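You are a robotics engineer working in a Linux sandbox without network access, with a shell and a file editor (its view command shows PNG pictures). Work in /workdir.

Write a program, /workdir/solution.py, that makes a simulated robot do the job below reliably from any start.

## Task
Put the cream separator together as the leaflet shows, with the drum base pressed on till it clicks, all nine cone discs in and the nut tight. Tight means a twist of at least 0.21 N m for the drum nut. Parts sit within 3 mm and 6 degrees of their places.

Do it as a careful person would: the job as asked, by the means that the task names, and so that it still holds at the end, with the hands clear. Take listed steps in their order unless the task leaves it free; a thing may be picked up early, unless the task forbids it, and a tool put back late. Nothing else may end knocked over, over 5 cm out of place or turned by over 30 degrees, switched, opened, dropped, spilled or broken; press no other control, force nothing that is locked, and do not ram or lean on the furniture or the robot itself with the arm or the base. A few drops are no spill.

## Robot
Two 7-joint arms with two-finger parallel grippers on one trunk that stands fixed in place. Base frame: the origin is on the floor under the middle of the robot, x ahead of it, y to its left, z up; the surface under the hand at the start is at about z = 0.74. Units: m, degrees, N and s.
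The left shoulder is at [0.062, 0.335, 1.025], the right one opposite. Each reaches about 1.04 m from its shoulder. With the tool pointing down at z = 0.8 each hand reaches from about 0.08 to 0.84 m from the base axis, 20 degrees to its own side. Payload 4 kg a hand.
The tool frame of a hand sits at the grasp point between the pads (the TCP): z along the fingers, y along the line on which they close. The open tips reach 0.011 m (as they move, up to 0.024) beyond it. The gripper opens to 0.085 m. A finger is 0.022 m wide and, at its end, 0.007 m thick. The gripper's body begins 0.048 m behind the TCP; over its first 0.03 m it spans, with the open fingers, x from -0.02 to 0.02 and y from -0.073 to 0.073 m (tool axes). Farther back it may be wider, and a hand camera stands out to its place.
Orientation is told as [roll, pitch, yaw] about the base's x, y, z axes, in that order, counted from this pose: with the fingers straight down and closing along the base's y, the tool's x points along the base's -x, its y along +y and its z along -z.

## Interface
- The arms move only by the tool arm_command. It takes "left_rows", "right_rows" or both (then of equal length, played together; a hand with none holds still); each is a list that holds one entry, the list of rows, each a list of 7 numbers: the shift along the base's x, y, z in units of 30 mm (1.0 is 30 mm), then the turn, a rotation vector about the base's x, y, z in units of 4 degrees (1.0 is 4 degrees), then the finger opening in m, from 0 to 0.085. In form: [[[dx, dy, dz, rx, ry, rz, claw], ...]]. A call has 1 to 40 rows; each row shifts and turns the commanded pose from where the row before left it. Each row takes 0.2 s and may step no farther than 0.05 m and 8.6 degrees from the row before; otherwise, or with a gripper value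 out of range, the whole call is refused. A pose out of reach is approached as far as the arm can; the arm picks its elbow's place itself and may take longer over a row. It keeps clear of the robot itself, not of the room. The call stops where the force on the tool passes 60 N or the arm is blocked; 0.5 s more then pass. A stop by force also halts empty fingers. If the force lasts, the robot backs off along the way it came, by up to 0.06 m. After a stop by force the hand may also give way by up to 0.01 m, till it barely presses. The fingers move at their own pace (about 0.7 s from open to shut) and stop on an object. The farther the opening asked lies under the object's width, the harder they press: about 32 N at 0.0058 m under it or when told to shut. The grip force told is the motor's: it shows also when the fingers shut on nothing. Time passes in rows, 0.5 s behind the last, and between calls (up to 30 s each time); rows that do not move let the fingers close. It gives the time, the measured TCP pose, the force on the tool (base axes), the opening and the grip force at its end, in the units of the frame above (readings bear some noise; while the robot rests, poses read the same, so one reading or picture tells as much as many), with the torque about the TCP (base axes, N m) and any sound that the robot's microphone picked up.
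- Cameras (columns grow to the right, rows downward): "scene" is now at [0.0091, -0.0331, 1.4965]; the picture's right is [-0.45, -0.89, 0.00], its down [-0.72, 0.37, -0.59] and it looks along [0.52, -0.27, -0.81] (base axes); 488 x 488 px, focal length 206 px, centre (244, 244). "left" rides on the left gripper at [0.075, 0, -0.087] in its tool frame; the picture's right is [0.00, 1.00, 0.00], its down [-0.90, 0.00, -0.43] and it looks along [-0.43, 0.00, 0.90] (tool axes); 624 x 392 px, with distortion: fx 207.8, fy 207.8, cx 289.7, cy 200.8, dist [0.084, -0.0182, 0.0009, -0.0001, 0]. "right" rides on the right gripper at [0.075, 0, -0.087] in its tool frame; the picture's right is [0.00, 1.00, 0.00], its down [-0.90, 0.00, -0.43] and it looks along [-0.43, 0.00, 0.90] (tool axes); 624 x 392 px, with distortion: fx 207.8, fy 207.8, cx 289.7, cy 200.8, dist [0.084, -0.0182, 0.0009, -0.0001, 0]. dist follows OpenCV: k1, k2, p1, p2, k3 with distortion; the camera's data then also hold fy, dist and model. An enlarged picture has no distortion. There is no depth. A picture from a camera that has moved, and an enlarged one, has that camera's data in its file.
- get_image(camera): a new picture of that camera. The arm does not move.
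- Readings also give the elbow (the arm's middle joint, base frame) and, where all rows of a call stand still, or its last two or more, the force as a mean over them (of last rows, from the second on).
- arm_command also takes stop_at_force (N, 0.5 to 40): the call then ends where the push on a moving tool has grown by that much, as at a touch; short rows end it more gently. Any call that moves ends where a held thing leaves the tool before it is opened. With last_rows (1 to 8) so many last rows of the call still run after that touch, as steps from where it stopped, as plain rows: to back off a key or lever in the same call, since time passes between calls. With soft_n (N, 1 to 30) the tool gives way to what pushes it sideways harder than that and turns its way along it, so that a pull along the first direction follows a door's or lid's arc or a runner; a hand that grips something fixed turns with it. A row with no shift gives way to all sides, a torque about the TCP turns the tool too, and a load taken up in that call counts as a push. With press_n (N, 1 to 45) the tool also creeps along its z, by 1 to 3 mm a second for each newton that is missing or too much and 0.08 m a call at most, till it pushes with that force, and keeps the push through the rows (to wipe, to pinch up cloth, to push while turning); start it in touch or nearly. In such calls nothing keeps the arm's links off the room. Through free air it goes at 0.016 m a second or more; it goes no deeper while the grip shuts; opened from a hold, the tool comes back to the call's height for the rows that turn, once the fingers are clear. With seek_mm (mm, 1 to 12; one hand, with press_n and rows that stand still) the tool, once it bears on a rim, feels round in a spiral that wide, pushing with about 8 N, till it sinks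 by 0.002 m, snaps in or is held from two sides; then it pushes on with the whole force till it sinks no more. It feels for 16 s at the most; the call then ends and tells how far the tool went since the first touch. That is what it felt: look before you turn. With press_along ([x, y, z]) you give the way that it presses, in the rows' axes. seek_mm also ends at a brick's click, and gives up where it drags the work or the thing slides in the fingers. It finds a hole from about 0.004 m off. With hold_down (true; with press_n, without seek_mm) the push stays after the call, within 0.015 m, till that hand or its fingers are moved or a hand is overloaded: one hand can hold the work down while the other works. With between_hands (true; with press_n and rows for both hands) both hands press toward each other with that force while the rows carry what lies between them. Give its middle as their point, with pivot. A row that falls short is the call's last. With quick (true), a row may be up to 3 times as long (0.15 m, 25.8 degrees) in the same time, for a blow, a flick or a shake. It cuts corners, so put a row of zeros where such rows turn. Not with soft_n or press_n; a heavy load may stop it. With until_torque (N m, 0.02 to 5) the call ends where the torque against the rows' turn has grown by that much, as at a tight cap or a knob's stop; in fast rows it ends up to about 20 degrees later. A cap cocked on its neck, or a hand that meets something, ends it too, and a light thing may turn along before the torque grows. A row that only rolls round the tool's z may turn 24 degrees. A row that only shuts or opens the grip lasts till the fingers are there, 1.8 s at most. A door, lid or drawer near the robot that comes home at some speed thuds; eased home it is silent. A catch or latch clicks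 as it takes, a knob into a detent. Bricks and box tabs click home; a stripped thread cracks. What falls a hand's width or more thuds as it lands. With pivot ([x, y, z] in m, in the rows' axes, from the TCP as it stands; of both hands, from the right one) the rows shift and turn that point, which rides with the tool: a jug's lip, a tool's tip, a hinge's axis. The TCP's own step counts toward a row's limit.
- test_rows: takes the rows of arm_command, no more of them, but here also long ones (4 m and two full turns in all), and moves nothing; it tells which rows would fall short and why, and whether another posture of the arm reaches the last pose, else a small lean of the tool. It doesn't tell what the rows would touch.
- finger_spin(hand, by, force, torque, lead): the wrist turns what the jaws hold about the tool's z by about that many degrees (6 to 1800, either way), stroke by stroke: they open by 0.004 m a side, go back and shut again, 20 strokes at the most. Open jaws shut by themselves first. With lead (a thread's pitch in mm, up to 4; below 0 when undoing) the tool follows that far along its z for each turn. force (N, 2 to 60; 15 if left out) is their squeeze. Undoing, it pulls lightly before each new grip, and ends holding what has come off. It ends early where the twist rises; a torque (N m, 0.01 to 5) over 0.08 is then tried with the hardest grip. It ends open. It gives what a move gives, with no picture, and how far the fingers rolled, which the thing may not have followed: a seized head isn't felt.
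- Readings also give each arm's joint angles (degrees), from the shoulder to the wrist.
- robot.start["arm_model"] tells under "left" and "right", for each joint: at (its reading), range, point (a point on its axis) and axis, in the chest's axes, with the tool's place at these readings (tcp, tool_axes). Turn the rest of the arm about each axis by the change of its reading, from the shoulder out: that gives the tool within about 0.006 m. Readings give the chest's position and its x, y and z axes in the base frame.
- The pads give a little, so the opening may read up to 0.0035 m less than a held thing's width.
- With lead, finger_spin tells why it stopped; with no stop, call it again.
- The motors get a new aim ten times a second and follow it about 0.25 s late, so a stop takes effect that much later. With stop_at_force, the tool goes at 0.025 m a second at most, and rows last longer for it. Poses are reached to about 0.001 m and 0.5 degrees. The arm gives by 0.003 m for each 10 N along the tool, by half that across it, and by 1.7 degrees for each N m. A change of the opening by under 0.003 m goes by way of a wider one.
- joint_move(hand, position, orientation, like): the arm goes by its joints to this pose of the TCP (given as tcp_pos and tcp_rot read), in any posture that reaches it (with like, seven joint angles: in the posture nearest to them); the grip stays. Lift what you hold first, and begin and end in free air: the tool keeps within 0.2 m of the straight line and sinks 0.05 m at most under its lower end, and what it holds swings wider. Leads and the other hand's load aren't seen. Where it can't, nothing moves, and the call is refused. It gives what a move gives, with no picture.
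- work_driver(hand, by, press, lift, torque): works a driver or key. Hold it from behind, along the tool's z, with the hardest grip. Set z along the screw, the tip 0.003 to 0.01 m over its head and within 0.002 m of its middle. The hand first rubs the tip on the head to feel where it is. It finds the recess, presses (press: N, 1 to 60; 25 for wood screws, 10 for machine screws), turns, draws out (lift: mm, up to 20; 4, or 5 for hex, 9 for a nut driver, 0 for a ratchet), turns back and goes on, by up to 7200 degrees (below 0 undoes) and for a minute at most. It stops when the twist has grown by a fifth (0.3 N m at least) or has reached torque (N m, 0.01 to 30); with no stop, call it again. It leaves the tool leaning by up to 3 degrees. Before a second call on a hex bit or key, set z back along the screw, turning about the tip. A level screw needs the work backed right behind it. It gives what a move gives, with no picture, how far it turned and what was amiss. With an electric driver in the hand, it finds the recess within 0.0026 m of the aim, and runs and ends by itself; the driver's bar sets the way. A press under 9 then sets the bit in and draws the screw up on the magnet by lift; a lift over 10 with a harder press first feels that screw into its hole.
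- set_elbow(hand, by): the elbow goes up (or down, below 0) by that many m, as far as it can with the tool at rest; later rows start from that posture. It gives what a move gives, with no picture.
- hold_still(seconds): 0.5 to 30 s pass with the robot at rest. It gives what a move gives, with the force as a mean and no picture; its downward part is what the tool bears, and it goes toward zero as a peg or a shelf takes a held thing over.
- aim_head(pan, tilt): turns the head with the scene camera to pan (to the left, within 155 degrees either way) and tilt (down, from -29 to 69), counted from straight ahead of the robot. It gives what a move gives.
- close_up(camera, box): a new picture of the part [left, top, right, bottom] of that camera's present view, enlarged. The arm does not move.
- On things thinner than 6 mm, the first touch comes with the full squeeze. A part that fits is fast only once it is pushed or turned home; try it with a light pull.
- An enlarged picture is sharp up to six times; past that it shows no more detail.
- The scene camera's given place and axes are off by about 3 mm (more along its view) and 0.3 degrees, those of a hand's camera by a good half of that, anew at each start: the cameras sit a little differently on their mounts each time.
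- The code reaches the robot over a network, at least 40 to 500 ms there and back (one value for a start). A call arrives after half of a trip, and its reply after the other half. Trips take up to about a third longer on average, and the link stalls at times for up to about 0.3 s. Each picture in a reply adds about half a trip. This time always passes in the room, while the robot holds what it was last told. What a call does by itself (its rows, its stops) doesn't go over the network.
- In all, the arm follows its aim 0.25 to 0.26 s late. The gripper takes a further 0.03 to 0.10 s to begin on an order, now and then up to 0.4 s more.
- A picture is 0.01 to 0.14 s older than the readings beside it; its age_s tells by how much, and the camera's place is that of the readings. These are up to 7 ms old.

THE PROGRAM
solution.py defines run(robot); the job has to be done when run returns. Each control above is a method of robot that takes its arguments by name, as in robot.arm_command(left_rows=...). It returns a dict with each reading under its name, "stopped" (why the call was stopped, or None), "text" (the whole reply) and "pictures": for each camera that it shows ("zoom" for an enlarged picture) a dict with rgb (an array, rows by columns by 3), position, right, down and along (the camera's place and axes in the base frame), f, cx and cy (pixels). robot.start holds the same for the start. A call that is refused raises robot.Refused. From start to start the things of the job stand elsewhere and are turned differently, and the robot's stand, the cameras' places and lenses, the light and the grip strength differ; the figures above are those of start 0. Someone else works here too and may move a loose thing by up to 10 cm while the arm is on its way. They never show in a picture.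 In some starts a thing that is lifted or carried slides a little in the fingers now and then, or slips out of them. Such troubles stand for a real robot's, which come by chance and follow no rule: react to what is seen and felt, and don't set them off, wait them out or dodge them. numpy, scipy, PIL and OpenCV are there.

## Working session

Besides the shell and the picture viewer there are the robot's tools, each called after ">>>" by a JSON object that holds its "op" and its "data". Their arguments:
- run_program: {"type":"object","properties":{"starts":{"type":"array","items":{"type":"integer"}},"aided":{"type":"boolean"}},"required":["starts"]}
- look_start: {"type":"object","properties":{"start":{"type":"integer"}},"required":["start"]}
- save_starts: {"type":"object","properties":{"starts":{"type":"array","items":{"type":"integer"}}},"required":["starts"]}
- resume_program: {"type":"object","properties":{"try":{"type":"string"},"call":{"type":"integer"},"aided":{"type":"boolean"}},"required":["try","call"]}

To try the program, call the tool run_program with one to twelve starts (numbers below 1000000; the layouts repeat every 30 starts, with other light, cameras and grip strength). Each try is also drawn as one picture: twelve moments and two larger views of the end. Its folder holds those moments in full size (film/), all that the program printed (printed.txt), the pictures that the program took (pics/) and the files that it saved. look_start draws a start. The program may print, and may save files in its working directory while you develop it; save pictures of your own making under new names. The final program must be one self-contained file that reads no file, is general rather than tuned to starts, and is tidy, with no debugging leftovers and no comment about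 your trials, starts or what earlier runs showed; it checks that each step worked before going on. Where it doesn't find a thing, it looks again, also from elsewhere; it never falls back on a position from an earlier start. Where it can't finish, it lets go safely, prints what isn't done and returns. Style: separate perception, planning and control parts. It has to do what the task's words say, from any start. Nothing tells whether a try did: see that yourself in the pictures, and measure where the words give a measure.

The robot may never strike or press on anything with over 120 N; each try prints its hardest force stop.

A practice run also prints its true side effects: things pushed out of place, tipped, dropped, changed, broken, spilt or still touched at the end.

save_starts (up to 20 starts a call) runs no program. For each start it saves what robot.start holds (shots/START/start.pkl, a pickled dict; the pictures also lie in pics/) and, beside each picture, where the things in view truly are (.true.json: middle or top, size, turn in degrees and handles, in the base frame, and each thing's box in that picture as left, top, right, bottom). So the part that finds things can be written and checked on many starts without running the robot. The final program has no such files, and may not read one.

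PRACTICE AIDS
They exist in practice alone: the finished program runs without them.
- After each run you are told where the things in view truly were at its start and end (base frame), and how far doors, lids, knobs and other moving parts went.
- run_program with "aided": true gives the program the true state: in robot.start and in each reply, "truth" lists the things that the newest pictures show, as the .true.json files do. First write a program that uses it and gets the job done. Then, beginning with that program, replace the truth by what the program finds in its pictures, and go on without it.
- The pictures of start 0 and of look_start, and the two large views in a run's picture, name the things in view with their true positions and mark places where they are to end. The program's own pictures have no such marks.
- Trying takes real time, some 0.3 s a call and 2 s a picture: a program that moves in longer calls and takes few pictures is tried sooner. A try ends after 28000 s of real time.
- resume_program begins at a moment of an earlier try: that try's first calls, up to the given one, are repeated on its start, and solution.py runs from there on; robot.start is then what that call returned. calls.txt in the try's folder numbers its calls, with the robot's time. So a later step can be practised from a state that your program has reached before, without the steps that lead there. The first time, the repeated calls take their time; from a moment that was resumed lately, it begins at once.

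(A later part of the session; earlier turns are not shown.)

```bash
cd /workdir/dev; sed -n 308,425p src/60_job.py
```

```text
            if plan and (best is None or plan[0] + extra < best[0]):
                best = plan[0] + extra, arm, plan[1]
        return best and best[1:]

    def line_up(self, part, goal, to_pass_on=False):
        """Brings a hand over the part and measures it. Returns a grip that will do for the goal, or None."""
        for looks in range(3):
            choice = self.choose_grip(part, goal, to_pass_on)
            if choice is None:
                return None
            arm, grip = choice
            over = (part.pose @ grip.hand).shifted(HOVER * UP)
            if looks and arm is self.arm and np.abs(arm.pose.step_to(over)).max() < 22:
                break
            self.use(arm)
            arm.opening = max(grip.opening, 70.0)
            self.travel(over)
            self.measure(part)
        return grip

    def grasp(self, arm, part, grip, way):
        """Comes in against this way and shuts the fingers on the part."""
        hand = part.pose @ grip.hand
        arm.opening = grip.opening
        arm.glide(hand.shifted((HOVER - 15) * way))
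        arm.reach.shunned.append(hand)
        if arm.feel(hand.shifted(4 * grip.grounded * way), 5.0, stride=5.0) and (arm.pose.p - hand.p) @ way > 5:
            raise Setback(f'the hand met something near the {part.shape.name}')
        if grip.grounded:
            arm.settle(hand.shifted(4 * way))
            arm.feel(hand.shifted(-5 * way), 2.5, stride=1.5)
            if part.shape is DISC:
                arm.play([arm.aim.shifted(-4 * way)] * 2)
        arm.set_fingers(grip.width - 8)
        if abs(arm.width - grip.width) > 3:
            arm.set_fingers(grip.opening)
            raise Setback(f'the fingers missed the {part.shape.name}')
        arm.reach.shunned.clear()
        arm.load, arm.load_width = Thing(part.shape, arm.pose.inverse @ part.pose), arm.width

    def take(self, part, grip):
        self.grasp(self.arm, part, grip, UP)
        self.origin, self.misses = part.pose, 0
        self.bench.loose.remove(part)

    def fetch(self, part, goal):
        """Gets the part into a hand that can bring it to the goal."""
        grip = self.line_up(part, goal)
        if grip is None:
            self.go_to_see(part.middle, (150 + part.radius) * AHEAD)
            self.measure(part)
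            grip = self.line_up(part, goal)
        if grip:
            self.take(part, grip)
        elif not (self.lay_elsewhere(part, goal) or self.turn_over(part, goal)):
            for arm in self.arms.values():
                arm.reach.shunned.clear()
            if part.pose.tilt > 8 or self.bench.over_stack(part.middle):
                self.shove(part)
            raise Setback(f'no grip would take the {part.shape.name}')

    def lay_elsewhere(self, part, goal):
        """Lays the part where a grip gets it on to the goal, and takes it from there. Returns whether it could."""
        bench = self.bench.without(part)
        if not any(free_way_in(part, grip, bench) > 1.5 for arm in self.arms.values()
                   for _, grip in ranked(arm.reach, part, grips(part), bench, arm.pose)):
            return False
        places = [pose for near in (part.middle, bench.stack[0].middle)
                  for pose in free_places(part, at_rest(part), bench, near)]
        arms = sorted(self.arms.values(), key=lambda arm: np.linalg.norm(goal.poses.p[0] - arm.reach.shoulder))
        for arm, most_cost, pose in product(arms, (3.0, 6.0), places):
            if plan_grip(arm.reach, Thing(part.shape, pose), goal, bench, arm.pose, most_cost):
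                rest = resting_place(part.shape, pose, bench)
                grip = self.line_up(part, rest)
                if grip:
                    self.take(part, grip)
                    self.take_anew(self.put_down(rest), goal)
                    return True
        return False

    def take_anew(self, part, goal):
        grip = self.line_up(part, goal)
        if grip is None:
            raise Setback(f'no grip gets the {part.shape.name} to its seat')
        self.take(part, grip)

    def turn_over(self, part, goal):
        """Takes a fallen part with one hand and passes it to the other. Returns whether it could."""
        places = free_places(part, at_rest(part), self.bench, self.bench.stack[0].middle)
        for onward in [goal] + [resting_place(part.shape, pose, self.bench) for pose in places[:1]]:
            grip = part.shape in PINCHES and self.line_up(part, onward, to_pass_on=True)
            if grip:
                self.take(part, grip)
                self.misses = MOST_MISSES
                self.pass_on(onward)
                self.misses = 0
                if onward is not goal:
                    self.take_anew(self.put_down(onward), goal)
                return True
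        return False

    def touch(self, part, planner):
        """Sets shut fingers on the part as the planner says. Returns the way that they are to go on."""
        for arm in (self.arm, self.other(self.arm)):
            plan = planner(arm.reach)
            if plan:
                self.use(arm)
                hand, way = plan
                arm.opening = 0.0
                self.travel(hand.shifted((top_of([part, *self.bench.stack]) + 20 - top_of([part])) * UP))
                arm.feel(hand.shifted(6 * UP), 4.0, stride=5.0)
                if not arm.feel(hand.shifted(-8 * UP), 2.5, stride=1.5):
                    self.bench.loose.remove(part)
                    raise Setback(f'the fingers did not feel the {part.shape.name}', part.middle)
                return way
        raise Setback(f'the {part.shape.name} is out of reach')

    def shove(self, part):
```

```bash
cd /workdir/dev; cat src/40_planning.py | sed -n 1,330p
```

```text
# ======================================================================================================
# Planning
# ======================================================================================================

UPPER_ARM, FOREARM, WRIST = 420.0, 314.0, 309.0
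WIDE_OPEN = 85.0
HOVER = 70.0  # how far off a part the hand has its last look at it
WITHDRAWN = 130.0  # how far off the other hand it turns on its side for a handover


class Reach:
    """What an arm can do with its elbow up."""

    def __init__(self, shoulder):
        self.shoulder = shoulder
        self.shunned = []  # poses of the hand that have just let it down

    def joints(self, hand):
        """The ways from the shoulder to the elbow and to the wrist."""
        to_wrist = hand.p + WRIST * hand.axis - self.shoulder
        span, along = np.linalg.norm(to_wrist, axis=-1, keepdims=True), unit(to_wrist)
        ahead = (UPPER_ARM ** 2 - FOREARM ** 2 + span ** 2) / (2 * span)
        aside = np.sqrt(np.maximum(UPPER_ARM ** 2 - ahead ** 2, 0))
        return along * ahead + unit(UP - along * along[..., 2:]) * aside, to_wrist

    def strain(self, hand):
        """How near the arm is to its limits with the hand at this pose.

        It is infinite beyond them, near the other shoulder, and where the arm has been let down twice.
        """
        elbow, wrist = self.joints(hand)
        hinge = np.cross(wrist - elbow, -hand.axis)
        shares = np.abs([(np.linalg.norm(wrist, axis=-1) - 497) / 227,
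                         (angle_between(wrist - elbow, -hand.axis) - 64) / 50,
                         angle_between(hinge, np.cross(UP, wrist)) / 120,
                         angle_between(hinge, -hand.R[..., 1]) / 165,
                         240 / np.linalg.norm(wrist + self.shoulder * (0, 2, 0), axis=-1)])
        doubt = sum(4 * np.exp(-((hand.p - other.p) ** 2).sum(-1) / 60 ** 2 - ((hand.R - other.R) ** 2).sum((-2, -1)))
                    for other in self.shunned)
        return np.where((shares.max(0) < 1) & (doubt < 6), (shares ** 8).sum(0) + doubt, np.inf)

    def faults(self, hands):
        """How ill a way through these poses suits the arm. With the elbow over it, the shoulder may wind up."""
        elbow, wrist = self.joints(hands)
        outward = (elbow * unit(wrist * (1, 1, 0))).sum(-1)
        return 20 * np.isinf(self.strain(hands)).sum() + (outward < 40).sum()

    def winding(self, hand, wrist_roll=0.0):
        """The hand's yaw, counted on so that the last joint never has to pass its stop between two poses."""
        middle = bearing(hand.p + WRIST * hand.axis - self.shoulder) + 180 + wrist_roll
        return middle + wrapped(bearing(hand.R[:, 1]) - 90 - middle)


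class Bench:
    """What stands where."""

    def __init__(self):
        self.table = Thing(TABLE, Pose(TABLE_HEIGHT * UP))
        self.mats, self.fixtures, self.loose, self.stack = [], [], [], []

    @property
    def ground(self):
        return [self.table, *self.mats]

    def standing(self, *but):
        return [thing for thing in self.fixtures + self.loose + self.stack if thing not in but]

    def obstacles(self, *but):
        return self.ground + self.standing(*but)

    def without(self, part):
        other = copy(self)
        other.loose = [thing for thing in self.loose if thing is not part]
        return other

    def over_stack(self, place):
        return np.linalg.norm((place - self.stack[0].pose.p)[:2]) < 65

    def level(self, places):
        """The height of the table or mat at these places."""
        probes = np.insert(np.asarray(places, float)[..., :2], 2, TABLE_HEIGHT + MAT_THICKNESS / 2, axis=-1)
        return TABLE_HEIGHT + MAT_THICKNESS * np.any([mat.distance(probes) < 0 for mat in self.mats], axis=0)

    def spots(self, centre, radius, gap):
        """Points on the ground round the centre."""
        places = Sheet([centre - radius, centre + radius], gap).places.reshape(-1, 2)
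        return np.insert(places, 2, self.level(places), axis=1)

    def spots_among(self, centre, radius, gap):
        """Points all through the space round the centre in which a part may come to lie by, on or in other things."""
        ground = self.spots(centre, radius, gap)
        ground = ground[np.linalg.norm((ground - centre)[:, :2], axis=1) < radius]
        tops = np.max([top_of([thing]) * (np.linalg.norm((ground - thing.middle)[:, :2], axis=1) < thing.radius + 15)
                       for thing in self.stack + self.loose], axis=0)
        levels = [ground + height * UP for height in np.arange(gap, 270, gap)]
        return np.concatenate([ground, *(level[np.abs(level[:, 2] - tops + 46) < 48] for level in levels)])

    @property
    def hiders(self):
        """The big things behind which others may be hidden."""
        return self.stack + [thing for thing in self.fixtures if thing.shape is LEAFLET]

    def waiting(self, shape):
        return [part for part in self.loose if part.shape is shape]

    def stacked(self, shape):
        return [thing for thing in self.stack if thing.shape is shape]

    @property
    def to_mount(self):
        return ORDER[len(self.stack[1:]):]

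    def add_loose(self, part):
        """Notes a part, never sunk into the ground, and the peg or rails that it waits on."""
        points = part.skin()
        height = (points[:, 2] - self.level(points)).min()
        part.pose = part.pose.shifted(max(-height, 0) * UP)
        self.loose.append(part)
        if part.shape in RAISED and 4 < height < 30 and self.mats and clearance(part.pose.p[None], self.fixtures) > 20:
            mat = min(self.mats, key=lambda mat: np.linalg.norm(mat.pose.p - part.pose.p))
            self.fixtures.append(Thing(RAILS if part.shape is RING else PEG, Pose(part.pose.p, mat.pose.R)))

    def move_stack(self, member, pose):
        """Moves the stack over the table so that this member of it comes to the pose."""
        motion = yawed(pose.heading, pose.p * (1, 1, 0)) @ yawed(member.pose.heading, member.pose.p * (1, 1, 0)).inverse
        for thing in self.stack:
            thing.pose = motion @ thing.pose


def top_of(things):
    return max(thing.skin()[:, 2].max() for thing in things)


def hand_points(opening, load=None):
    """Points all over the hand, and over what it holds, in the hand's frame."""
    return np.concatenate([fingers(round(opening)).skin(4.0), PALM.skin(14.0)] + ([load.skin()] if load else []))


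def hand_body(hand, opening):
    return [Thing(fingers(round(opening)), hand), Thing(PALM, hand)]


@dataclass
class Hold:
    """Where the fingers take a part: across `width`, with their tips at height `tips`, never under `floor`.

    They open by `play` more than that, and may stay higher by `spare` where something is in their way.
    """
    width: float
    tips: float
    floor: float
    play: float
    most_lean: float = 40.0
    off_axis: float = 0.0
    spare: float = 0.0


HOLDS = {
    DRUM: Hold(16, 64, 50, 24), RING: Hold(70, -5, -7.5, 12, most_lean=30, spare=5.2),
    DISC: Hold(58, -9, -14.5, 14, spare=7.6), TOP_DISC: Hold(28, 15.5, 13.5, 16), HOOD: Hold(38, 62.5, 60.5, 16),
    NUT: Hold(32.2, 2.5, 2, 12, spare=4), CHAMBER: Hold(68.8, 15, 12.5, 14),
    FLOAT: Hold(14, 13.8, 13.3, 16, most_lean=30), BOWL: Hold(2.6, 50, 47, 13, most_lean=20, off_axis=73.9),
    MILK_SPOUT: Hold(4.0, 21, 20, 13, most_lean=20, off_axis=53.7),
    CREAM_SPOUT: Hold(4.0, 21, 20, 13, most_lean=20, off_axis=53.7)}


# Where else a part can be taken, however it lies: the height, the distance from the axis, the width,
# and how steep the line is on which the fingers close.
PINCHES = {
    DRUM: ((40, 0, 16, 0), (6, 0, 77.6, 0)),
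    RING: ((1.75, 0, 70, 0), (1.75, 32.4, 3.5, 90)),
    **dict.fromkeys((DISC, TOP_DISC), ((1, 0, 58, 0), (2.8, 25.2, 3.6, 53))),
    HOOD: ((10, 0, 68.9, 0), (30, 0, 68.9, 0), (8, 32.4, 4, 0)),
    NUT: ((6, 0, 32.2, 0), (6, 12, 12.1, 90)),
    **dict.fromkeys(SPOUTS, ((25, 53.7, 4, 0), (10, 48, 14.5, 0))),
    CHAMBER: ((23, 0, 68.8, 0), (1.5, 49.4, 2.9, 0), (5, 49, 10, 90)),
    FLOAT: ((3, 0, 57.8, 0), (5.5, 22, 11, 90)),
    BOWL: ((57, 73.9, 2.6, 0), (4, 0, 78.6, 0))}


@dataclass
class Grip:
    hand: Pose  # in the part's frame
    width: float
    opening: float
    cost: float
    spare: float = 0.0
    grounded: bool = False  # whether the finger tips go down to the ground


def round_grips(shape):
    hold = HOLDS[shape]
    for lean in np.arange(0, hold.most_lean + 1, 10):
        contact = max(hold.tips + 4, hold.floor + 4 * np.cos(np.radians(lean)) + 11 * np.sin(np.radians(lean)))
        for side, yaw in product({hold.off_axis, -hold.off_axis}, ALL_ROUND):
            hand = Pose().spun(yaw) @ Pose((0, side, contact), turned(pitch=lean)).raised(tip_reach(hold.width) - 4)
            yield Grip(hand, hold.width, hold.width + hold.play, lean / 10, hold.spare)
            if hold.tips < 0:
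                rise = -hold.tips - 3
                yield Grip(hand.shifted(rise * UP), hold.width, hold.width + 7, lean / 10 + 3, hold.spare - rise)


def plug_grips(pose):
    """A standing plug is pinched from above; a lying one is taken aslant, by its handle or its stem."""
    if pose.tilt < 30:
        for lean, yaw in product((0, 15, 30), (90, 270)):
            hand = Pose().spun(yaw) @ Pose((0, 0, 70), turned(pitch=lean)).raised(tip_reach(10))
            yield Grip(hand, 10.0, 28.0, lean / 10)
        return
    top_up = Pose().spun(0 if pose.R[2, 0] > 0 else 180)
    by_handle = [(slant, 34, 61, 0) for slant in (35, 45, 60, 75, 90, 105)]
    by_stem = [(slant, 10, 35, 1) for slant in (35, 45, 90, 105)]
    for (slant, width, place, cost), flip in product(by_handle + by_stem, (0, 180)):
        tips = (11 * abs(np.cos(np.radians(slant))) - 5, 0, place + slant / 9)
        hand = top_up @ Pose(tips, turned(pitch=slant)).raised(tip_reach(width)).spun(flip)
        lean = (pose @ hand).tilt
        yield Grip(hand, width, width + 12, cost + lean / 30 + max(slant - 45, 0) / 45 + flip / 180, spare=3.5)


def corner_grips(width):
    """The thin rim of a disc that lies on the ground is best taken by the corners of leaning fingers."""
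    for lean, yaw in product((30, 40), ALL_ROUND):
        corner = Pose().spun(yaw) @ Pose(-5 * UP, turned(pitch=lean))
        yield Grip(corner @ Pose((-11, 0, tip_reach(width))), width, width + 7, lean / 30, spare=6.0)


def grips(part):
    if part.shape is PLUG:
        return plug_grips(part.pose)
    fallen_disc = part.shape is DISC and part.pose.p[2] < TABLE_HEIGHT + 14
    return chain(round_grips(part.shape), corner_grips(HOLDS[DISC].width) if fallen_disc else ())


def rescue_grips(part):
    """Grips from above on a part that has fallen over."""
    for (height, off_axis, width, slope), lean, depth in product(PINCHES[part.shape], range(-180, 180, 15), (4, 8)):
        for side in (1, -1) if off_axis else (1,):
            pinch = Pose((0, side * off_axis, height), turned(roll=side * slope) @ turned(pitch=lean))
            hands = Pose().spun(ALL_ROUND + bearing(part.pose.R[2])) @ pinch.raised(tip_reach(width) - depth)
            for hand, there in zip(hands, part.pose @ hands):
                skew = abs(there.R[2, 1])
                if there.tilt < 55 and skew < 0.8:
                    opening = min(width + 12 + 2 * depth * skew * bool(slope), WIDE_OPEN)
                    yield Grip(hand, width, opening, there.tilt / 30 + skew + 4 / depth + bool(slope), spare=2.0)


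def over_ground(grip, part, bench):
    """The grip, raised where the shut fingers would go into the ground; None if that takes too much."""
    hand = part.pose @ grip.hand
    if hand.p[2] > TABLE_HEIGHT + 45 and hand.tilt < 45:
        return grip
    tips = hand @ np.concatenate([fingers(round(opening)).skin(4.0) for opening in (grip.width, grip.opening)])
    depth = (bench.level(tips) - tips[:, 2]).max()
    if depth < -1.2:
        return grip
    if depth > grip.spare + 2.2:
        return None
    return replace(grip, hand=part.pose.inverse @ hand.shifted(depth * UP), opening=min(grip.opening, grip.width + 9),
                   cost=grip.cost + 2 * max(depth - grip.spare, 0), grounded=True)


@dataclass
class Goal:
    """Where a part is to be set down from above."""
    base: Thing  # what it comes to rest on, or is guided by
    choices: Pose  # the poses that it may have, in the frame of the base
    entry: float  # the height over them at which it may first touch
    staging: float  # a height over them at which it is clear of everything
    most_lean: float = 90.0  # of the hand

    @property
    def poses(self):
        return self.base.pose @ self.choices

    @property
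    def any_way_round(self):
        return replace(self, choices=self.choices[0].spun(ALL_ROUND))


# For each part: the part that guides it, its height on that when seated, and when it may first touch.
SEATS = {
    DRUM: (HOUSING, 61.2, 78), RING: (DRUM, 5.2, 50), DISC: (DRUM, 13.1, 85), TOP_DISC: (DRUM, 12.2, 85),
    HOOD: (DRUM, 8.5, 65), NUT: (DRUM, 81.4, 96), MILK_SPOUT: (HOUSING, 103.1, 140),
    CREAM_SPOUT: (MILK_SPOUT, 26.0, 33), CHAMBER: (CREAM_SPOUT, 26.0, 33), FLOAT: (CHAMBER, 10.2, 37),
    BOWL: (CHAMBER, 27.0, 37), PLUG: (BOWL, 10.0, 26)}
DISC_PITCH = 4.0
HEADINGS = {MILK_SPOUT: [-50], CREAM_SPOUT: [50], PLUG: [0, 180]}  # from the label's, as the leaflet shows them
MOST_LEANS = {NUT: 3.0, PLUG: 80.0}  # of the hand at the seat


def seat_for(shape, bench):
    guide_shape, height, entry = SEATS[shape]
    guide = bench.stacked(guide_shape)[0]
    if shape in (DISC, TOP_DISC):
        height += DISC_PITCH * len(bench.stacked(DISC))
    headings = np.add(HEADINGS.get(shape, ALL_ROUND), bench.stack[0].pose.heading - guide.pose.heading)
    staging = top_of(bench.stack) + 22 - guide.pose.p[2] - height
    return Goal(guide, yawed(headings, height * UP), entry - height, staging, MOST_LEANS.get(shape, 90.0))


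def resting_place(shape, pose, bench):
    """The goal of putting a part down in this pose."""
    spins = [0] if shape in HEADINGS or pose.tilt > 10 else ALL_ROUND
    return Goal(bench.table, bench.table.pose.inverse @ pose.spun(spins), 20.0, 45.0)


def headroom(points, place, bench):
    """The room that a hand has on its way down past the tall things, if it goes to a place beside the stack."""
    heights = () if bench.over_stack(place) else range(45, 270, 25)
    return min((clearance(points + height * UP, bench.hiders, 17) - 5 for height in heights), default=12.0)


def plan_setting(reach, goal, load, opening, bench, hand_now):
    """The best of the goal's poses for this load, as (cost, index), or None."""
    hands = goal.poses @ load.pose.inverse
    costs = (reach.strain(hands) + reach.strain(hands.shifted(goal.staging * UP))
             + angle_between(hands.R[..., 1], hand_now.R[:, 1]) / 180)
    costs[hands.tilt > goal.most_lean] = np.inf
    others = [thing for thing in bench.standing(*bench.stack) if thing.shape not in (PEG, RAILS)]
    points = hand_points(opening)
    for index in np.argsort(costs):
        if np.isinf(costs[index]):
            break
        hand = hands[index]
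        if (clearance(hand @ points, others, 8) > 6 and clearance(hand.raised(11) @ points, bench.ground, 3) > -5
                and headroom(hand @ points, goal.poses.p[index], bench) > 3):
            return costs[index], index
    return None
```

```bash
cd /workdir/dev; cat src/20_kit.py; cat hooks.py; cat kin.py
```

```text
# ======================================================================================================
# The kit. A part's frame has its origin in the middle of its underside and x toward its label or snout.
# ======================================================================================================

TABLE_HEIGHT = 740.0
MAT_THICKNESS = 8.0


def block_edges(low, high, inset=0.0):
    corners = sorted(set(product(*zip(np.add(low, inset), np.subtract(high, inset)))))
    return tuple((a, b) for a, b in product(corners, corners) if a < b and np.count_nonzero(np.subtract(a, b)) == 1)


def spout(name, colour):
    return Shape(
        name, colour,
        outline=((41.4, 0), (50.3, 0), (51.3, 5.6), (55.45, 5.6), (55.45, 32), (51.9, 31), (51.9, 9), (44.5, 9),
                 (44.5, 18), (41.4, 18)),
        blocks=(((54, -9, 6), (79, 9, 16.5)), ((79, -9, 3), (103.5, 9, 13.5))),
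        circles=((55.45, 31.95), (51.9, 30.9), (44.5, 18), (41.35, 18)),
        below=((55.45, 5.6), (50.3, 0), (41.4, 0)),
        edges=(((59, -8.1, 20.3), (102.6, -8.1, 13.3)), ((59, 8.1, 20.3), (102.6, 8.1, 13.3))),
        faces=((53.7, 31.5), (48.2, 20), (42.9, 18)))


PLATE = ((59, -23.1, 12.2), (68.6, 23.1, 42))
LABEL = Shape('label', blocks=(PLATE,), edges=block_edges(*PLATE))
HOUSING = Shape(
    'separator base',
    outline=((0, 0), (67.75, 0), (67.75, 8.4), (62.4, 45.5), (55.4, 56), (55.4, 109), (51.9, 108), (51.9, 56),
             (10.6, 56), (10.6, 61), (5.3, 61), (5.3, 70), (2.45, 77.5), (0, 77.5)),
    blocks=(PLATE,),
    circles=((55.4, 109), (51.9, 107.9), (10.6, 60.7), (51.9, 56), (55.35, 56), (67.75, 8.4), (2.45, 77.5)),
    faces=((53.6, 108.5), (25, 56)))
DRUM = Shape(
    'drum base',
    outline=((5.6, 0), (38.8, 0), (38.8, 12.9), (36.4, 12.9), (36.4, 4.9), (29.1, 4.9), (14.7, 18), (13.75, 21.6),
             (8, 21.6), (8, 92.3), (6, 95.9), (3.9, 95.9), (3.9, 19), (5.6, 17)),
    circles=((38.8, 12.9), (36.4, 12.9), (29.1, 4.9), (13.75, 21.6), (6, 95.9), (3.9, 95.9)),
    below=((38.8, 0), (5.6, 0), (38.8, 12.9)),
    walls=(((8, 25), (8, 80)),),
    faces=((20, 13), (32, 9)))
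RING = Shape(
    'sealing ring', 'dark',
    outline=((29.85, 0), (34.9, 0), (34.9, 3.5), (29.85, 3.5)),
    circles=((34.9, 3.5), (29.85, 3.5), (29.85, 0.1), (34.9, 0.1)),
    faces=((32.4, 3.5),))
DISC = Shape(
    'cone disc',
    outline=((27.5, 0), (28.95, 0), (28.95, 1.9), (14, 13), (8.4, 13), (9.6, 9.2), (14, 9.2), (14, 11)),
    circles=((28.95, 1.85), (14, 12.9), (8.4, 12.95)), below=((28.95, 0), (14, 9.2), (9.6, 9.2), (8.4, 12.95)),
    faces=((11.2, 13), (21, 7.8)))
TOP_DISC = Shape(
    'top disc', 'red',
    outline=((27.5, 0), (28.95, 0), (28.95, 1.8), (14, 13), (14, 27.5), (8.4, 27.5), (8.4, 9.2), (14, 9.2), (14, 11)),
    circles=((28.95, 1.75), (14, 27.45), (8.4, 27.45)), below=((28.95, 0), (14, 9.2), (9.6, 9.2)),
    walls=(((14, 14), (14, 27)),),
    faces=((11.2, 27.5), (21, 7.8)))
HOOD = Shape(
    'drum hood',
    outline=((32, 0), (34.45, 0), (34.45, 46), (19, 61.2), (19, 73.1), (8.6, 73.1), (8.6, 69), (16.3, 69),
             (16.3, 60), (32, 44.5)),
    circles=((34.45, 46), (19, 73.1), (8.6, 73.1), (19, 61.2), (34.45, 0)),
    below=((34.45, 0), (32, 0), (34.45, 46)), walls=(((34.45, 2), (34.45, 45)),),
    faces=((13.8, 73.1), (25.5, 55)))
NUT = Shape(
    'drum nut', 'brass',
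    outline=((8.5, 0), (16, 0), (16, 12.1), (8.5, 12.1)),
    circles=((15, 12.1), (8.5, 12.1)), below=((15, 0), (8.5, 0)),
    faces=((12, 12.1),))
MILK_SPOUT = spout('milk spout', 'blue')
CREAM_SPOUT = spout('cream spout', 'yellow')
CHAMBER = Shape(
    'float chamber',
    outline=((0, 6), (48, 6), (48, 0), (50.5, 0), (51.5, 6), (55.4, 6), (55.4, 10), (34.4, 10), (34.4, 36),
             (31, 35), (31, 10), (0, 10)),
    circles=((55.4, 9.9), (34.4, 35.95), (30.95, 34.85), (55.4, 6), (34.4, 10), (31.1, 9.8), (3.85, 10)),
    below=((55.4, 6), (50.5, 0), (48, 0)),
    faces=((45, 10), (18, 10)))
FLOAT = Shape(
    'float', 'orange',
    outline=((0, 0), (28.9, 0), (28.9, 10), (7, 12.3), (7, 22), (5.5, 23.7), (0, 23.7)),
    circles=((28.9, 10), (7, 12.3), (28.85, 2.9), (5.5, 23.7)), below=((28.9, 0), (28.9, 10)),
    faces=((18, 11), (3, 23.7)))
BOWL = Shape(
    'bowl',
    outline=((5.1, 10), (35.2, 10), (35.2, 0), (39.3, 0), (39.3, 10), (66.4, 25.5), (75, 44), (75, 71), (72.85, 71),
             (72.85, 44), (64.65, 26.9), (40, 13), (10.4, 13), (10.4, 22.5), (7.3, 25), (5.1, 22.5)),
    circles=((75, 71.05), (72.85, 71.05), (40, 12.9), (64.65, 26.9), (7.2, 25.1)),
    below=((75, 71.05), (39.3, 0), (35.2, 0), (66.4, 25.5), (5.1, 10)),
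    faces=((25, 13), (51, 20)))
HANDLE = ((-5, -17, 65), (5, 17, 83))
PLUG = Shape(
    'plug', 'green',
    outline=((0, 0), (3.4, 0), (5, 3.5), (5, 15), (8, 15), (8, 19), (5, 22), (5, 66), (0, 66)),
    blocks=(HANDLE,), circles=((3.4, 0), (8, 15), (8, 19)),
    walls=(((3.4, 0), (5, 3.5)), ((5, 3.5), (5, 14.3)), ((8, 15), (8, 19)), ((5, 22), (5, 65))),
    edges=block_edges(*HANDLE, 3), rounding=3.0,
    faces=((1, 8), (1, 30), (1, 50), (3, 73)))
SOCKET = Shape(
    'socket', 'teal',
    outline=((5.5, 0), (10.5, 0), (10.5, 16), (5.5, 16)), circles=((10.5, 16), (5.5, 16)),
    faces=((8, 16),))
LEAFLET = Shape('leaflet', blocks=(((0, -215, 0), (10, 215, 305)),), edges=block_edges((0, -210, 0), (0, 210, 300)))
LEAFLET_LEAN = 30.0
TABLE = Shape('table', blocks=(((100, -1200, -30), (1300, 800, 0)),))
PEG = Shape('peg', outline=((0, -18), (13, -18), (13, 11), (7, 11), (7, 18), (0, 18)))
RAILS = Shape('rails', blocks=(((-38, 17, -10), (38, 23, 0)), ((-38, -23, -10), (38, -17, 0)),
                               ((17, -38, -10), (23, 38, 0)), ((-23, -38, -10), (-17, 38, 0))))

# The parts in the leaflet's order.
ORDER = (DRUM, RING, *[DISC] * 9, TOP_DISC, HOOD, NUT, MILK_SPOUT, CREAM_SPOUT, CHAMBER, FLOAT, BOWL, PLUG)
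REVERSIBLE = {RING: 3.5, NUT: 12.1}  # parts that are the same either way up, and their heights
SPOUTS = (MILK_SPOUT, CREAM_SPOUT)
SNOUT = tuple(product((70, 80, 90, 98), (-6, 0, 6), (13,)))  # points that show by their colour which way a spout faces
RAISED = {DISC: 25.1, TOP_DISC: 25.1, RING: 17.0}  # parts that wait on pegs or rails, so high over the table


def tip_reach(opening):
    """How far the finger tips stand beyond the TCP."""
    return np.sqrt(57.3 ** 2 - (opening / 2 - 5.5) ** 2) - 32.7


@lru_cache(maxsize=None)
def fingers(opening):
    half, tip = opening / 2, -tip_reach(opening)
    blocks = []
    for wide, thick, low, high in ((11, 7, 0, 42), (7.5, 12.5, 6, 42), (14, 32, 42, 60)):
        blocks.append(((-wide, half, tip + low), (wide, half + thick, tip + high)))
        blocks.append(((-wide, -half - thick, tip + low), (wide, -half, tip + high)))
    return Shape('fingers', blocks=tuple(blocks))


PALM = Shape(
    'palm', outline=((0, 90), (39, 90), (39, 140), (47, 140), (47, 340), (0, 340)),
    blocks=(((-20, -73, 48), (20, 73, 98)), ((-100, -25, 81), (-66, 25, 125)), ((-75, -45, 120), (-40, 45, 160)),
            ((30, -15, 80), (55, 15, 130))))


# ---- development hooks (not part of the final program)
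import pickle as _pk, base64 as _b64, io as _io, zlib as _z, sys as _sys, traceback as _tb, time as _time, copy as _copy
np.set_printoptions(precision=1, suppress=True, linewidth=200)
_SH = {k: v for k, v in list(globals().items()) if isinstance(v, Shape)}
_LOG = open('log.txt', 'w'); _N = [0]; _FITS = []; _JOB = [None]
def _p(*a):
    _LOG.write(' '.join(map(str, a)) + '\n'); _LOG.flush()
def _ps(p): return f'({p.p[0]:.1f},{p.p[1]:.1f},{p.p[2]:.1f} t{p.tilt:.1f} h{p.heading:.1f})'
def _enc(o):
    if isinstance(o, Shape):
        for k, v in _SH.items():
            if v is o: return ('#S', k)
        return ('#B', o.name, [[list(map(float, c)) for c in b] for b in o.blocks])
    if isinstance(o, Pose): return ('#P', o.p.tolist(), o.R.tolist())
    if isinstance(o, np.ndarray): return ('#A', o.tolist(), str(o.dtype))
    if isinstance(o, np.generic): return o.item()
    if isinstance(o, (Thing, Camera, Bench, Slack, Reach)): return ('#O', type(o).__name__, _enc(o.__dict__))
    if isinstance(o, dict): return {k: _enc(v) for k, v in o.items()}
    if isinstance(o, (list, tuple)): return [_enc(v) for v in o]
    return o
def _dec(o):
    if isinstance(o, tuple):
        if o[0] == '#S': return _SH[o[1]]
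        if o[0] == '#B': return Shape(o[1], blocks=tuple((tuple(a), tuple(b)) for a, b in o[2]))
        if o[0] == '#P': return Pose(o[1], o[2])
        if o[0] == '#A': return np.array(o[1], o[2])
        x = object.__new__(globals()[o[1]]); x.__dict__.update(_dec(o[2])); return x
    if isinstance(o, dict): return {k: _dec(v) for k, v in o.items()}
    if isinstance(o, list): return [_dec(v) for v in o]
    return o
def _where():
    return '>'.join(f.name for f in _tb.extract_stack()[:-2] if not f.name.startswith(('_', '<')) and f.name not in ('run', 'play', 'call', 'go', 'main', 'view', 'close_up'))[-60:]
_call = Link.call
_CMD = {}
def _logged(self, control, **k):
    _N[0] += 1
    before = self.readings
    r = _call(self, control, **k)
    if control == 'close_up':
        z = r['pictures']['zoom']; z['n'] = _N[0]; z['hand'] = k['camera']
    o = {a: b for a, b in k.items() if not a.endswith('rows') and a != 'hand'}
    side = 'left' if 'left_rows' in k or k.get('hand') == 'left' else 'right'
    if 'left_tcp_pos' in r and control != 'close_up':
        pos = np.array(r[side + '_tcp_pos']) * 1000
        if control == 'arm_command':
            _CMD[side] = _CMD.get(side, np.array(before[side + '_tcp_pos']) * 1000) + 30 * np.array(k[side + '_rows'][0])[:, :3].sum(0)
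        off = pos - _CMD.get(side, pos)
        if r['stopped'] or 'press_n' in k or control != 'arm_command': _CMD[side] = pos
        tail = ' '.join(l for l in r['text'].split('\n') if not l.startswith(('left_', 'right_', 'time', 'chest', 'head pan', 'left joints allow', 'right joints allow')))
        tail = tail.replace("the commanded pose now lies on the row's line, as far along as the tool got", '').replace('the force on the tool changed by as much as was asked', 'TOUCH')
        _p(_N[0], f"{r['time']:.0f}s", _where()[-28:], '' if control == 'arm_command' else control, side[0], pos, np.round(r[side + '_tcp_rot']).astype(int), 'F', np.array(r[side + '_force']), f"w{r[side + '_gripper_width'] * 1000:.1f}", 'q', np.round(r[side + '_joint angles'][2:]).astype(int), o or '', tail[:400])
    return r
Link.call = _logged
_vinit = View.__init__
def _view(self, picture, camera):
    _vinit(self, picture, camera); self.n = picture.get('n'); self.raw = picture
    if self.n: _pk.dump((dict(picture), _enc(camera)), open(f'view{self.n:04d}.pkl', 'wb'))
View.__init__ = _view
_fit = fit
def fit(views, guess, slack, others=(), pivot=None, tries=60):
    f = _fit(views, guess, slack, others, pivot, tries)
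    w = _where()
    if 'search' not in w:
        s = guess.pose.step_to(f.pose)
        _p('   fit', w.split('>')[-2] if w.endswith('>fit') else w.split('>')[-1], [v.n for v in views], guess.shape.name, _ps(f.pose), 'step', s, f'm{f.match:.2f} s{f.seen:.2f}')
        _FITS.append(dict(views=[v.n for v in views], where=w, guess=_enc(guess), slack=_enc(slack), others=_enc(list(others)), pivot=_enc(pivot), tries=tries, pose=_enc(f.pose), match=f.match, hiders=[_enc(v.hiders) for v in views], cams=[_enc(v.camera) for v in views]))
    return f
def _checkpoint(job, tag):
    st = dict(bench=job.bench, arm=job.arm.side, extra={k: v for k, v in job.__dict__.items() if k not in ('link', 'arms', 'arm', 'bench', 'random')}, sounds=job.link.sounds,
              arms={s: {k: (v if k != 'lens' else {a: b for a, b in v.items() if a != 'rgb'}) for k, v in a.__dict__.items() if k != 'link'} for s, a in job.arms.items()})
    _pk.dump((_N[0], tag, _enc(st)), open(f'state{_N[0]:04d}.pkl', 'wb')); _pk.dump(_FITS, open('fits.pkl', 'wb'))
    _p('== checkpoint', _N[0], tag)
def _restore(robot, blob):
    n, tag, st = _pk.loads(_z.decompress(_b64.b64decode(blob))); st = _dec(st); _N[0] = n
    job = object.__new__(Job); job.link = Link(robot); job.arms = {}; job.bench = st['bench']; job.fastened = False; job.__dict__.update(st['extra']); job.random = np.random.default_rng(0); job.link.sounds = st.get('sounds', [])
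    if 'left_tcp_pos' not in robot.start: job.link.call('hold_still', seconds=0.5)
    for s, d in st['arms'].items():
        a = object.__new__(Arm); a.__dict__.update(d); a.reach.__dict__.setdefault('shunned', []); a.__dict__.setdefault('swung', False); a.link = job.link; a.lens['rgb'] = np.zeros((392, 624, 3), np.uint8); job.arms[s] = a
    job.arm = job.arms[st['arm']]
    return job
_mount = Job.mount
def _mount_logged(self):
    _JOB[0] = self; _checkpoint(self, self.bench.to_mount[0].name)
    _mount(self)
    t = self.bench.stack[-1]; b = self.bench.stack[0]; rel = b.pose.inverse @ t.pose
    _p('## placed', t.shape.name, _ps(rel), self.arm.side)
Job.mount = _mount_logged
_print = print
def print(*a):
    _p('!!', *a); _print(*a)
    if _sys.exc_info()[0] not in (None, Setback): _p(_tb.format_exc()); _print('EXCEPTION')
_STATE = None
"""Kinematic dry run of the planning: python3 kin.py FIRSTPART SEED0 N RUN..."""
from dbg import *
import sep, time, warnings; warnings.simplefilter('ignore')
class Fake:
    class Refused(Exception): pass
    def __init__(s):
        s.start=pickle.load(open('/workdir/shots/0/start.pkl','rb')); s.pose={}; s.roll={}; s.w={}
        for side,sg in (('left',1),('right',-1)):
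            s.pose[side]=yawed(130*sg,(370,660*sg,1150)); s.roll[side]=130.*sg; s.w[side]=85.
        s.reach={side:Reach(np.array([62,335.*sg,1025])) for side,sg in (('left',1),('right',-1))}
        s.start=dict(s.start,**s.reply()); s.limit=None; s.bench=None; s.least=99; s.who=None
    def reply(s):
        r=dict(stopped=None,text='')
        for side,sg in (('left',1),('right',-1)):
            p=s.pose[side]; e,w=s.reach[side].joints(p); b=bearing(w)
            r[side+'_tcp_pos']=p.p/1000; r[side+'_tcp_rot']=Rotation.from_matrix(p.R).as_euler('xyz',degrees=True)
            r[side+'_gripper_width']=s.w[side]/1000; r[side+'_elbow']=(s.reach[side].shoulder+e)/1000
            r[side+'_joint angles']=[-sg*b,0,0,0,0,0,-sg*(s.roll[side]-b-180*sg)]
        return r
    def arm_command(s,**k):
        for side in ('left','right'):
            for row in k.get(side+'_rows',[[]])[0]:
                assert np.linalg.norm(row[:3])*30<=50 and np.linalg.norm(row[3:6])*4<=8.6,row
                q=s.pose[side].stepped(np.array(row[:6])*(30,30,30,4,4,4))
                s.roll[side]+=wrapped(bearing(q.R[:,1])-bearing(s.pose[side].R[:,1])); s.pose[side]=q
                if not JOB[0].arms[side].load: s.w[side]=row[6]*1000
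                c=clearance(q@hand_points(s.w[side]),s.bench.hiders,20)
                if c<s.least and not s.bench.over_stack(q.p) and np.linalg.norm((q.p-s.bench.stack[0].pose.p)[:2])>80: s.least,s.who=c,(s.bench.to_mount[0].name,q.p.round())
        return s.reply()
JOB=[None]; LOG=[]
_pr=sep.plan_route
def pr(reach,start,end,turn,points,obstacles,keep_low):
    legs=_pr(reach,start,end,turn,points,obstacles,keep_low)
    if legs and sys._getframe(1).f_code.co_name=='go_round':
        hs=batch([p for l in legs for p in sweep(l[0],l[1],l[2],np.linspace(0,1,int(np.linalg.norm(l[0].p-l[1].p)/15)+3))[1:-1]])
        bad=int(np.isinf(reach.strain(hs)).sum()); f=reach.faults(hs)-20*bad
        if bad>1: LOG.append(f'{JOB[0].bench.to_mount[0].name if JOB[0].bench.to_mount else ""}:{"L" if reach.shoulder[1]>0 else "R"} unreachable {bad} sing {f} {start.p.round()}->{end.p.round()}')
        if bad>3: reach.shunned+=end.spun(ALL_ROUND[::6]); raise Setback('unreachable')
    return legs
sep.plan_route=pr
class Dry(Job):
    def measure(s,part): pass
    def measure_load(s,also=()): return True
    def grasp(s,arm,part,grip,way):
        hand=part.pose@grip.hand; arm.opening=grip.opening; arm.glide(hand); arm.set_fingers(grip.width); arm.reach.shunned.clear()
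        arm.load,arm.load_width=Thing(part.shape,arm.pose.inverse@part.pose),arm.width
    def lower(s,pose,goal,height): s.arm.glide(s.hand_for(pose,height)); return True
    def read_label(s,views=()): s.go_to_see(s.bench.stack[0].pose@(150,0,30),240*AHEAD); return True
    def lay_elsewhere(s,part,goal):
        r=super().lay_elsewhere(part,goal); LOG.append(f'lay {part.shape.name} {r} {s.arm.side} {s.origin and s.origin.p.round()}'); return r
    def insert(s,goal):
        pose=s.choose_pose(goal); s.travel(s.hand_for(pose,goal.staging)); s.lower(pose,goal,s.release_height(pose)); LOG.append(f'ins {s.arm.side[0]} lean {s.arm.pose.tilt:.0f} w{s.arm.width:.0f} rel {s.release_height(pose)}') if s.arm.load.shape is PLUG else 0; s.done=s.release(); s.done.pose=pose; return s.done
    done=None
    def confirm(s,shape,goal):
        if s.done not in s.bench.loose: return False
        s.bench.loose.remove(s.done); s.bench.stack.append(s.done); s.lost_at=None; return True
def dry(run,first,seed):
    fs=sorted(glob.glob(f'/workdir/runs/{run}/state*.pkl')); st=None
    for f in fs:
        n,tag,x=pickle.load(open(f,'rb'))
        if tag==first: st=dec(x); break
    if st is None: return
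    robot=Fake(); job=Dry(robot); JOB[0]=job; job.arm=job.arms[st['arm']]; b=job.bench=robot.bench=st['bench']; LOG.clear(); rng=np.random.default_rng(seed)
    if seed:
        h=b.stack[0]; b.move_stack(h,h.pose.spun(rng.uniform(-12,12)+rng.choice([0,0,0,0,90,-90,180])))
        for p in b.loose:
            if p.shape in (PLUG,*SPOUTS):
                for _ in range(20):
                    q=p.pose.stepped(np.r_[0,0,0,0,0,rng.uniform(0,360)],p.middle if p.shape is PLUG else None)
                    if p.pose.tilt<30 and p.shape is PLUG or clearance(q@p.shape.skin(),b.standing(p))>12: p.pose=q; break
    t=time.time()
    try:
        while b.to_mount:
            if not b.waiting(b.to_mount[0]) and not job.arm.load: LOG.append('unknown '+b.to_mount[0].name); break
            job.persist(job.mount,6)
        job.park(job.arm)
    except Setback as e: LOG.append('FAILED '+str(e))
    print(run,seed,f'{time.time()-t:.0f}s least {robot.least:.0f}',robot.who if robot.least<8 else '',' | '.join(LOG),flush=True)
if __name__=='__main__':
    for run in sys.argv[4:]:
        for seed in range(int(sys.argv[2]),int(sys.argv[2])+int(sys.argv[3])): dry(run,sys.argv[1],seed)
```

```bash
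cd /workdir/runs; for s in 120 123 128 129 130 131 132 134 135 136 137 138; do echo "== $s"; grep -n '^!!\|^## placed.*\(plug\|bowl\)' 027_start$s/log.txt | cut -c1-200; done
```

```text
== 120
482:!! Setback: the bowl is not where it was.
533:## placed bowl (-3.1,-1.0,182.0 t0.0 h0.0) right
569:## placed plug (-2.7,-0.6,191.3 t0.0 h-0.0) right
571:!! The separator is put together.
== 123
72:!! Setback: the fingers missed the drum base.
78:!! Setback: the drum base is not where it was.
567:## placed bowl (-1.3,0.1,181.7 t0.0 h0.0) right
604:## placed plug (-0.8,0.1,191.1 t0.0 h-0.7) right
606:!! The separator is put together.
== 128
397:!! Setback: the fingers missed the milk spout.
428:!! Setback: the milk spout is not where it was.
621:## placed bowl (0.0,-2.2,182.0 t0.0 h-0.0) right
640:## placed plug (-0.2,-2.1,191.2 t0.0 h-0.8) right
642:!! The separator is put together.
== 129
489:## placed bowl (-1.1,-0.6,182.0 t0.0 h0.0) right
512:## placed plug (-2.2,-0.6,191.2 t0.0 h-0.1) right
515:!! The separator is put together.
== 130
329:!! Setback: the drum nut is not where it was.
549:## placed bowl (-0.2,-3.0,181.8 t0.0 h0.0) right
570:## placed plug (1.1,-3.6,191.1 t0.0 h0.0) right
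572:!! The separator is put together.
== 131
167:!! Setback: the cone disc has shifted in the fingers.
359:!! Setback: the drum nut left the fingers.
502:!! Setback: the cream spout left the fingers.
657:!! Setback: the cream spout is not to be seen.
838:!! Setback: the cream spout is not to be seen.
1017:!! Setback: the cream spout is not to be seen.
1197:!! Setback: the cream spout is not to be seen.
1379:!! Setback: the cream spout is not to be seen.
1559:!! Setback: the fingers did not feel the cream spout.
1723:!! Setback: the cream spout is not to be seen.
1908:!! Setback: the cream spout is not to be seen.
2111:!! Setback: the float chamber left the fingers.
2210:## placed bowl (-0.8,-2.7,181.6 t0.0 h0.0) right
2223:!! Setback: the plug cannot be brought there.
2226:!! Setback: the plug cannot be brought there.
2272:!! Setback: the plug cannot be brought there.
2275:!! Setback: the plug cannot be brought there.
2318:!! Setback: the plug cannot be brought there.
2321:!! Setback: the plug cannot be brought there.
2378:## placed plug (0.3,-2.7,191.2 t0.0 h-0.1) right
2380:!! The separator is put together.
== 132
400:!! Setback: the milk spout left the fingers.
542:!! Setback: the float chamber left the fingers.
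635:!! Setback: the bowl left the fingers.
688:## placed bowl (-1.6,1.8,181.9 t0.0 h0.0) right
698:!! Setback: the fingers missed the plug.
705:!! Setback: the plug is not where it was.
740:!! Setback: the plug left the fingers.
776:!! Setback: the plug left the fingers.
819:## placed plug (-2.2,2.1,191.1 t0.0 h-0.4) right
822:!! The separator is put together.
== 134
504:## placed bowl (-3.1,0.3,181.8 t0.0 h-0.0) right
528:## placed plug (-3.5,0.4,191.1 t0.0 h0.0) right
530:!! The separator is put together.
== 135
497:## placed bowl (-0.8,-1.3,181.9 t0.0 h-0.0) right
516:## placed plug (-0.4,-1.5,191.5 t0.0 h-0.0) right
518:!! The separator is put together.
== 136
259:!! Setback: the cone disc left the fingers.
387:!! Setback: the drum nut is not where it was.
624:## placed bowl (-2.0,-0.1,182.1 t0.0 h0.0) right
647:!! Setback: the plug does not go in.
659:!! Setback: the plug does not go in.
782:## placed plug (-2.4,0.2,191.3 t0.0 h0.1) left
785:!! The separator is put together.
== 137
491:## placed bowl (-1.1,1.2,181.7 t0.0 h-0.0) right
513:## placed plug (-0.8,1.7,190.6 t0.0 h0.3) right
515:!! The separator is put together.
== 138
512:## placed bowl (-0.0,0.7,181.7 t0.0 h-0.0) right
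567:!! Setback: the plug has shifted in the fingers.
579:!! Setback: the plug has shifted in the fingers.
611:!! Setback: the plug is not where it was.
679:## placed plug (-0.7,0.8,191.0 t0.0 h-0.1) right
681:!! The separator is put together.
```

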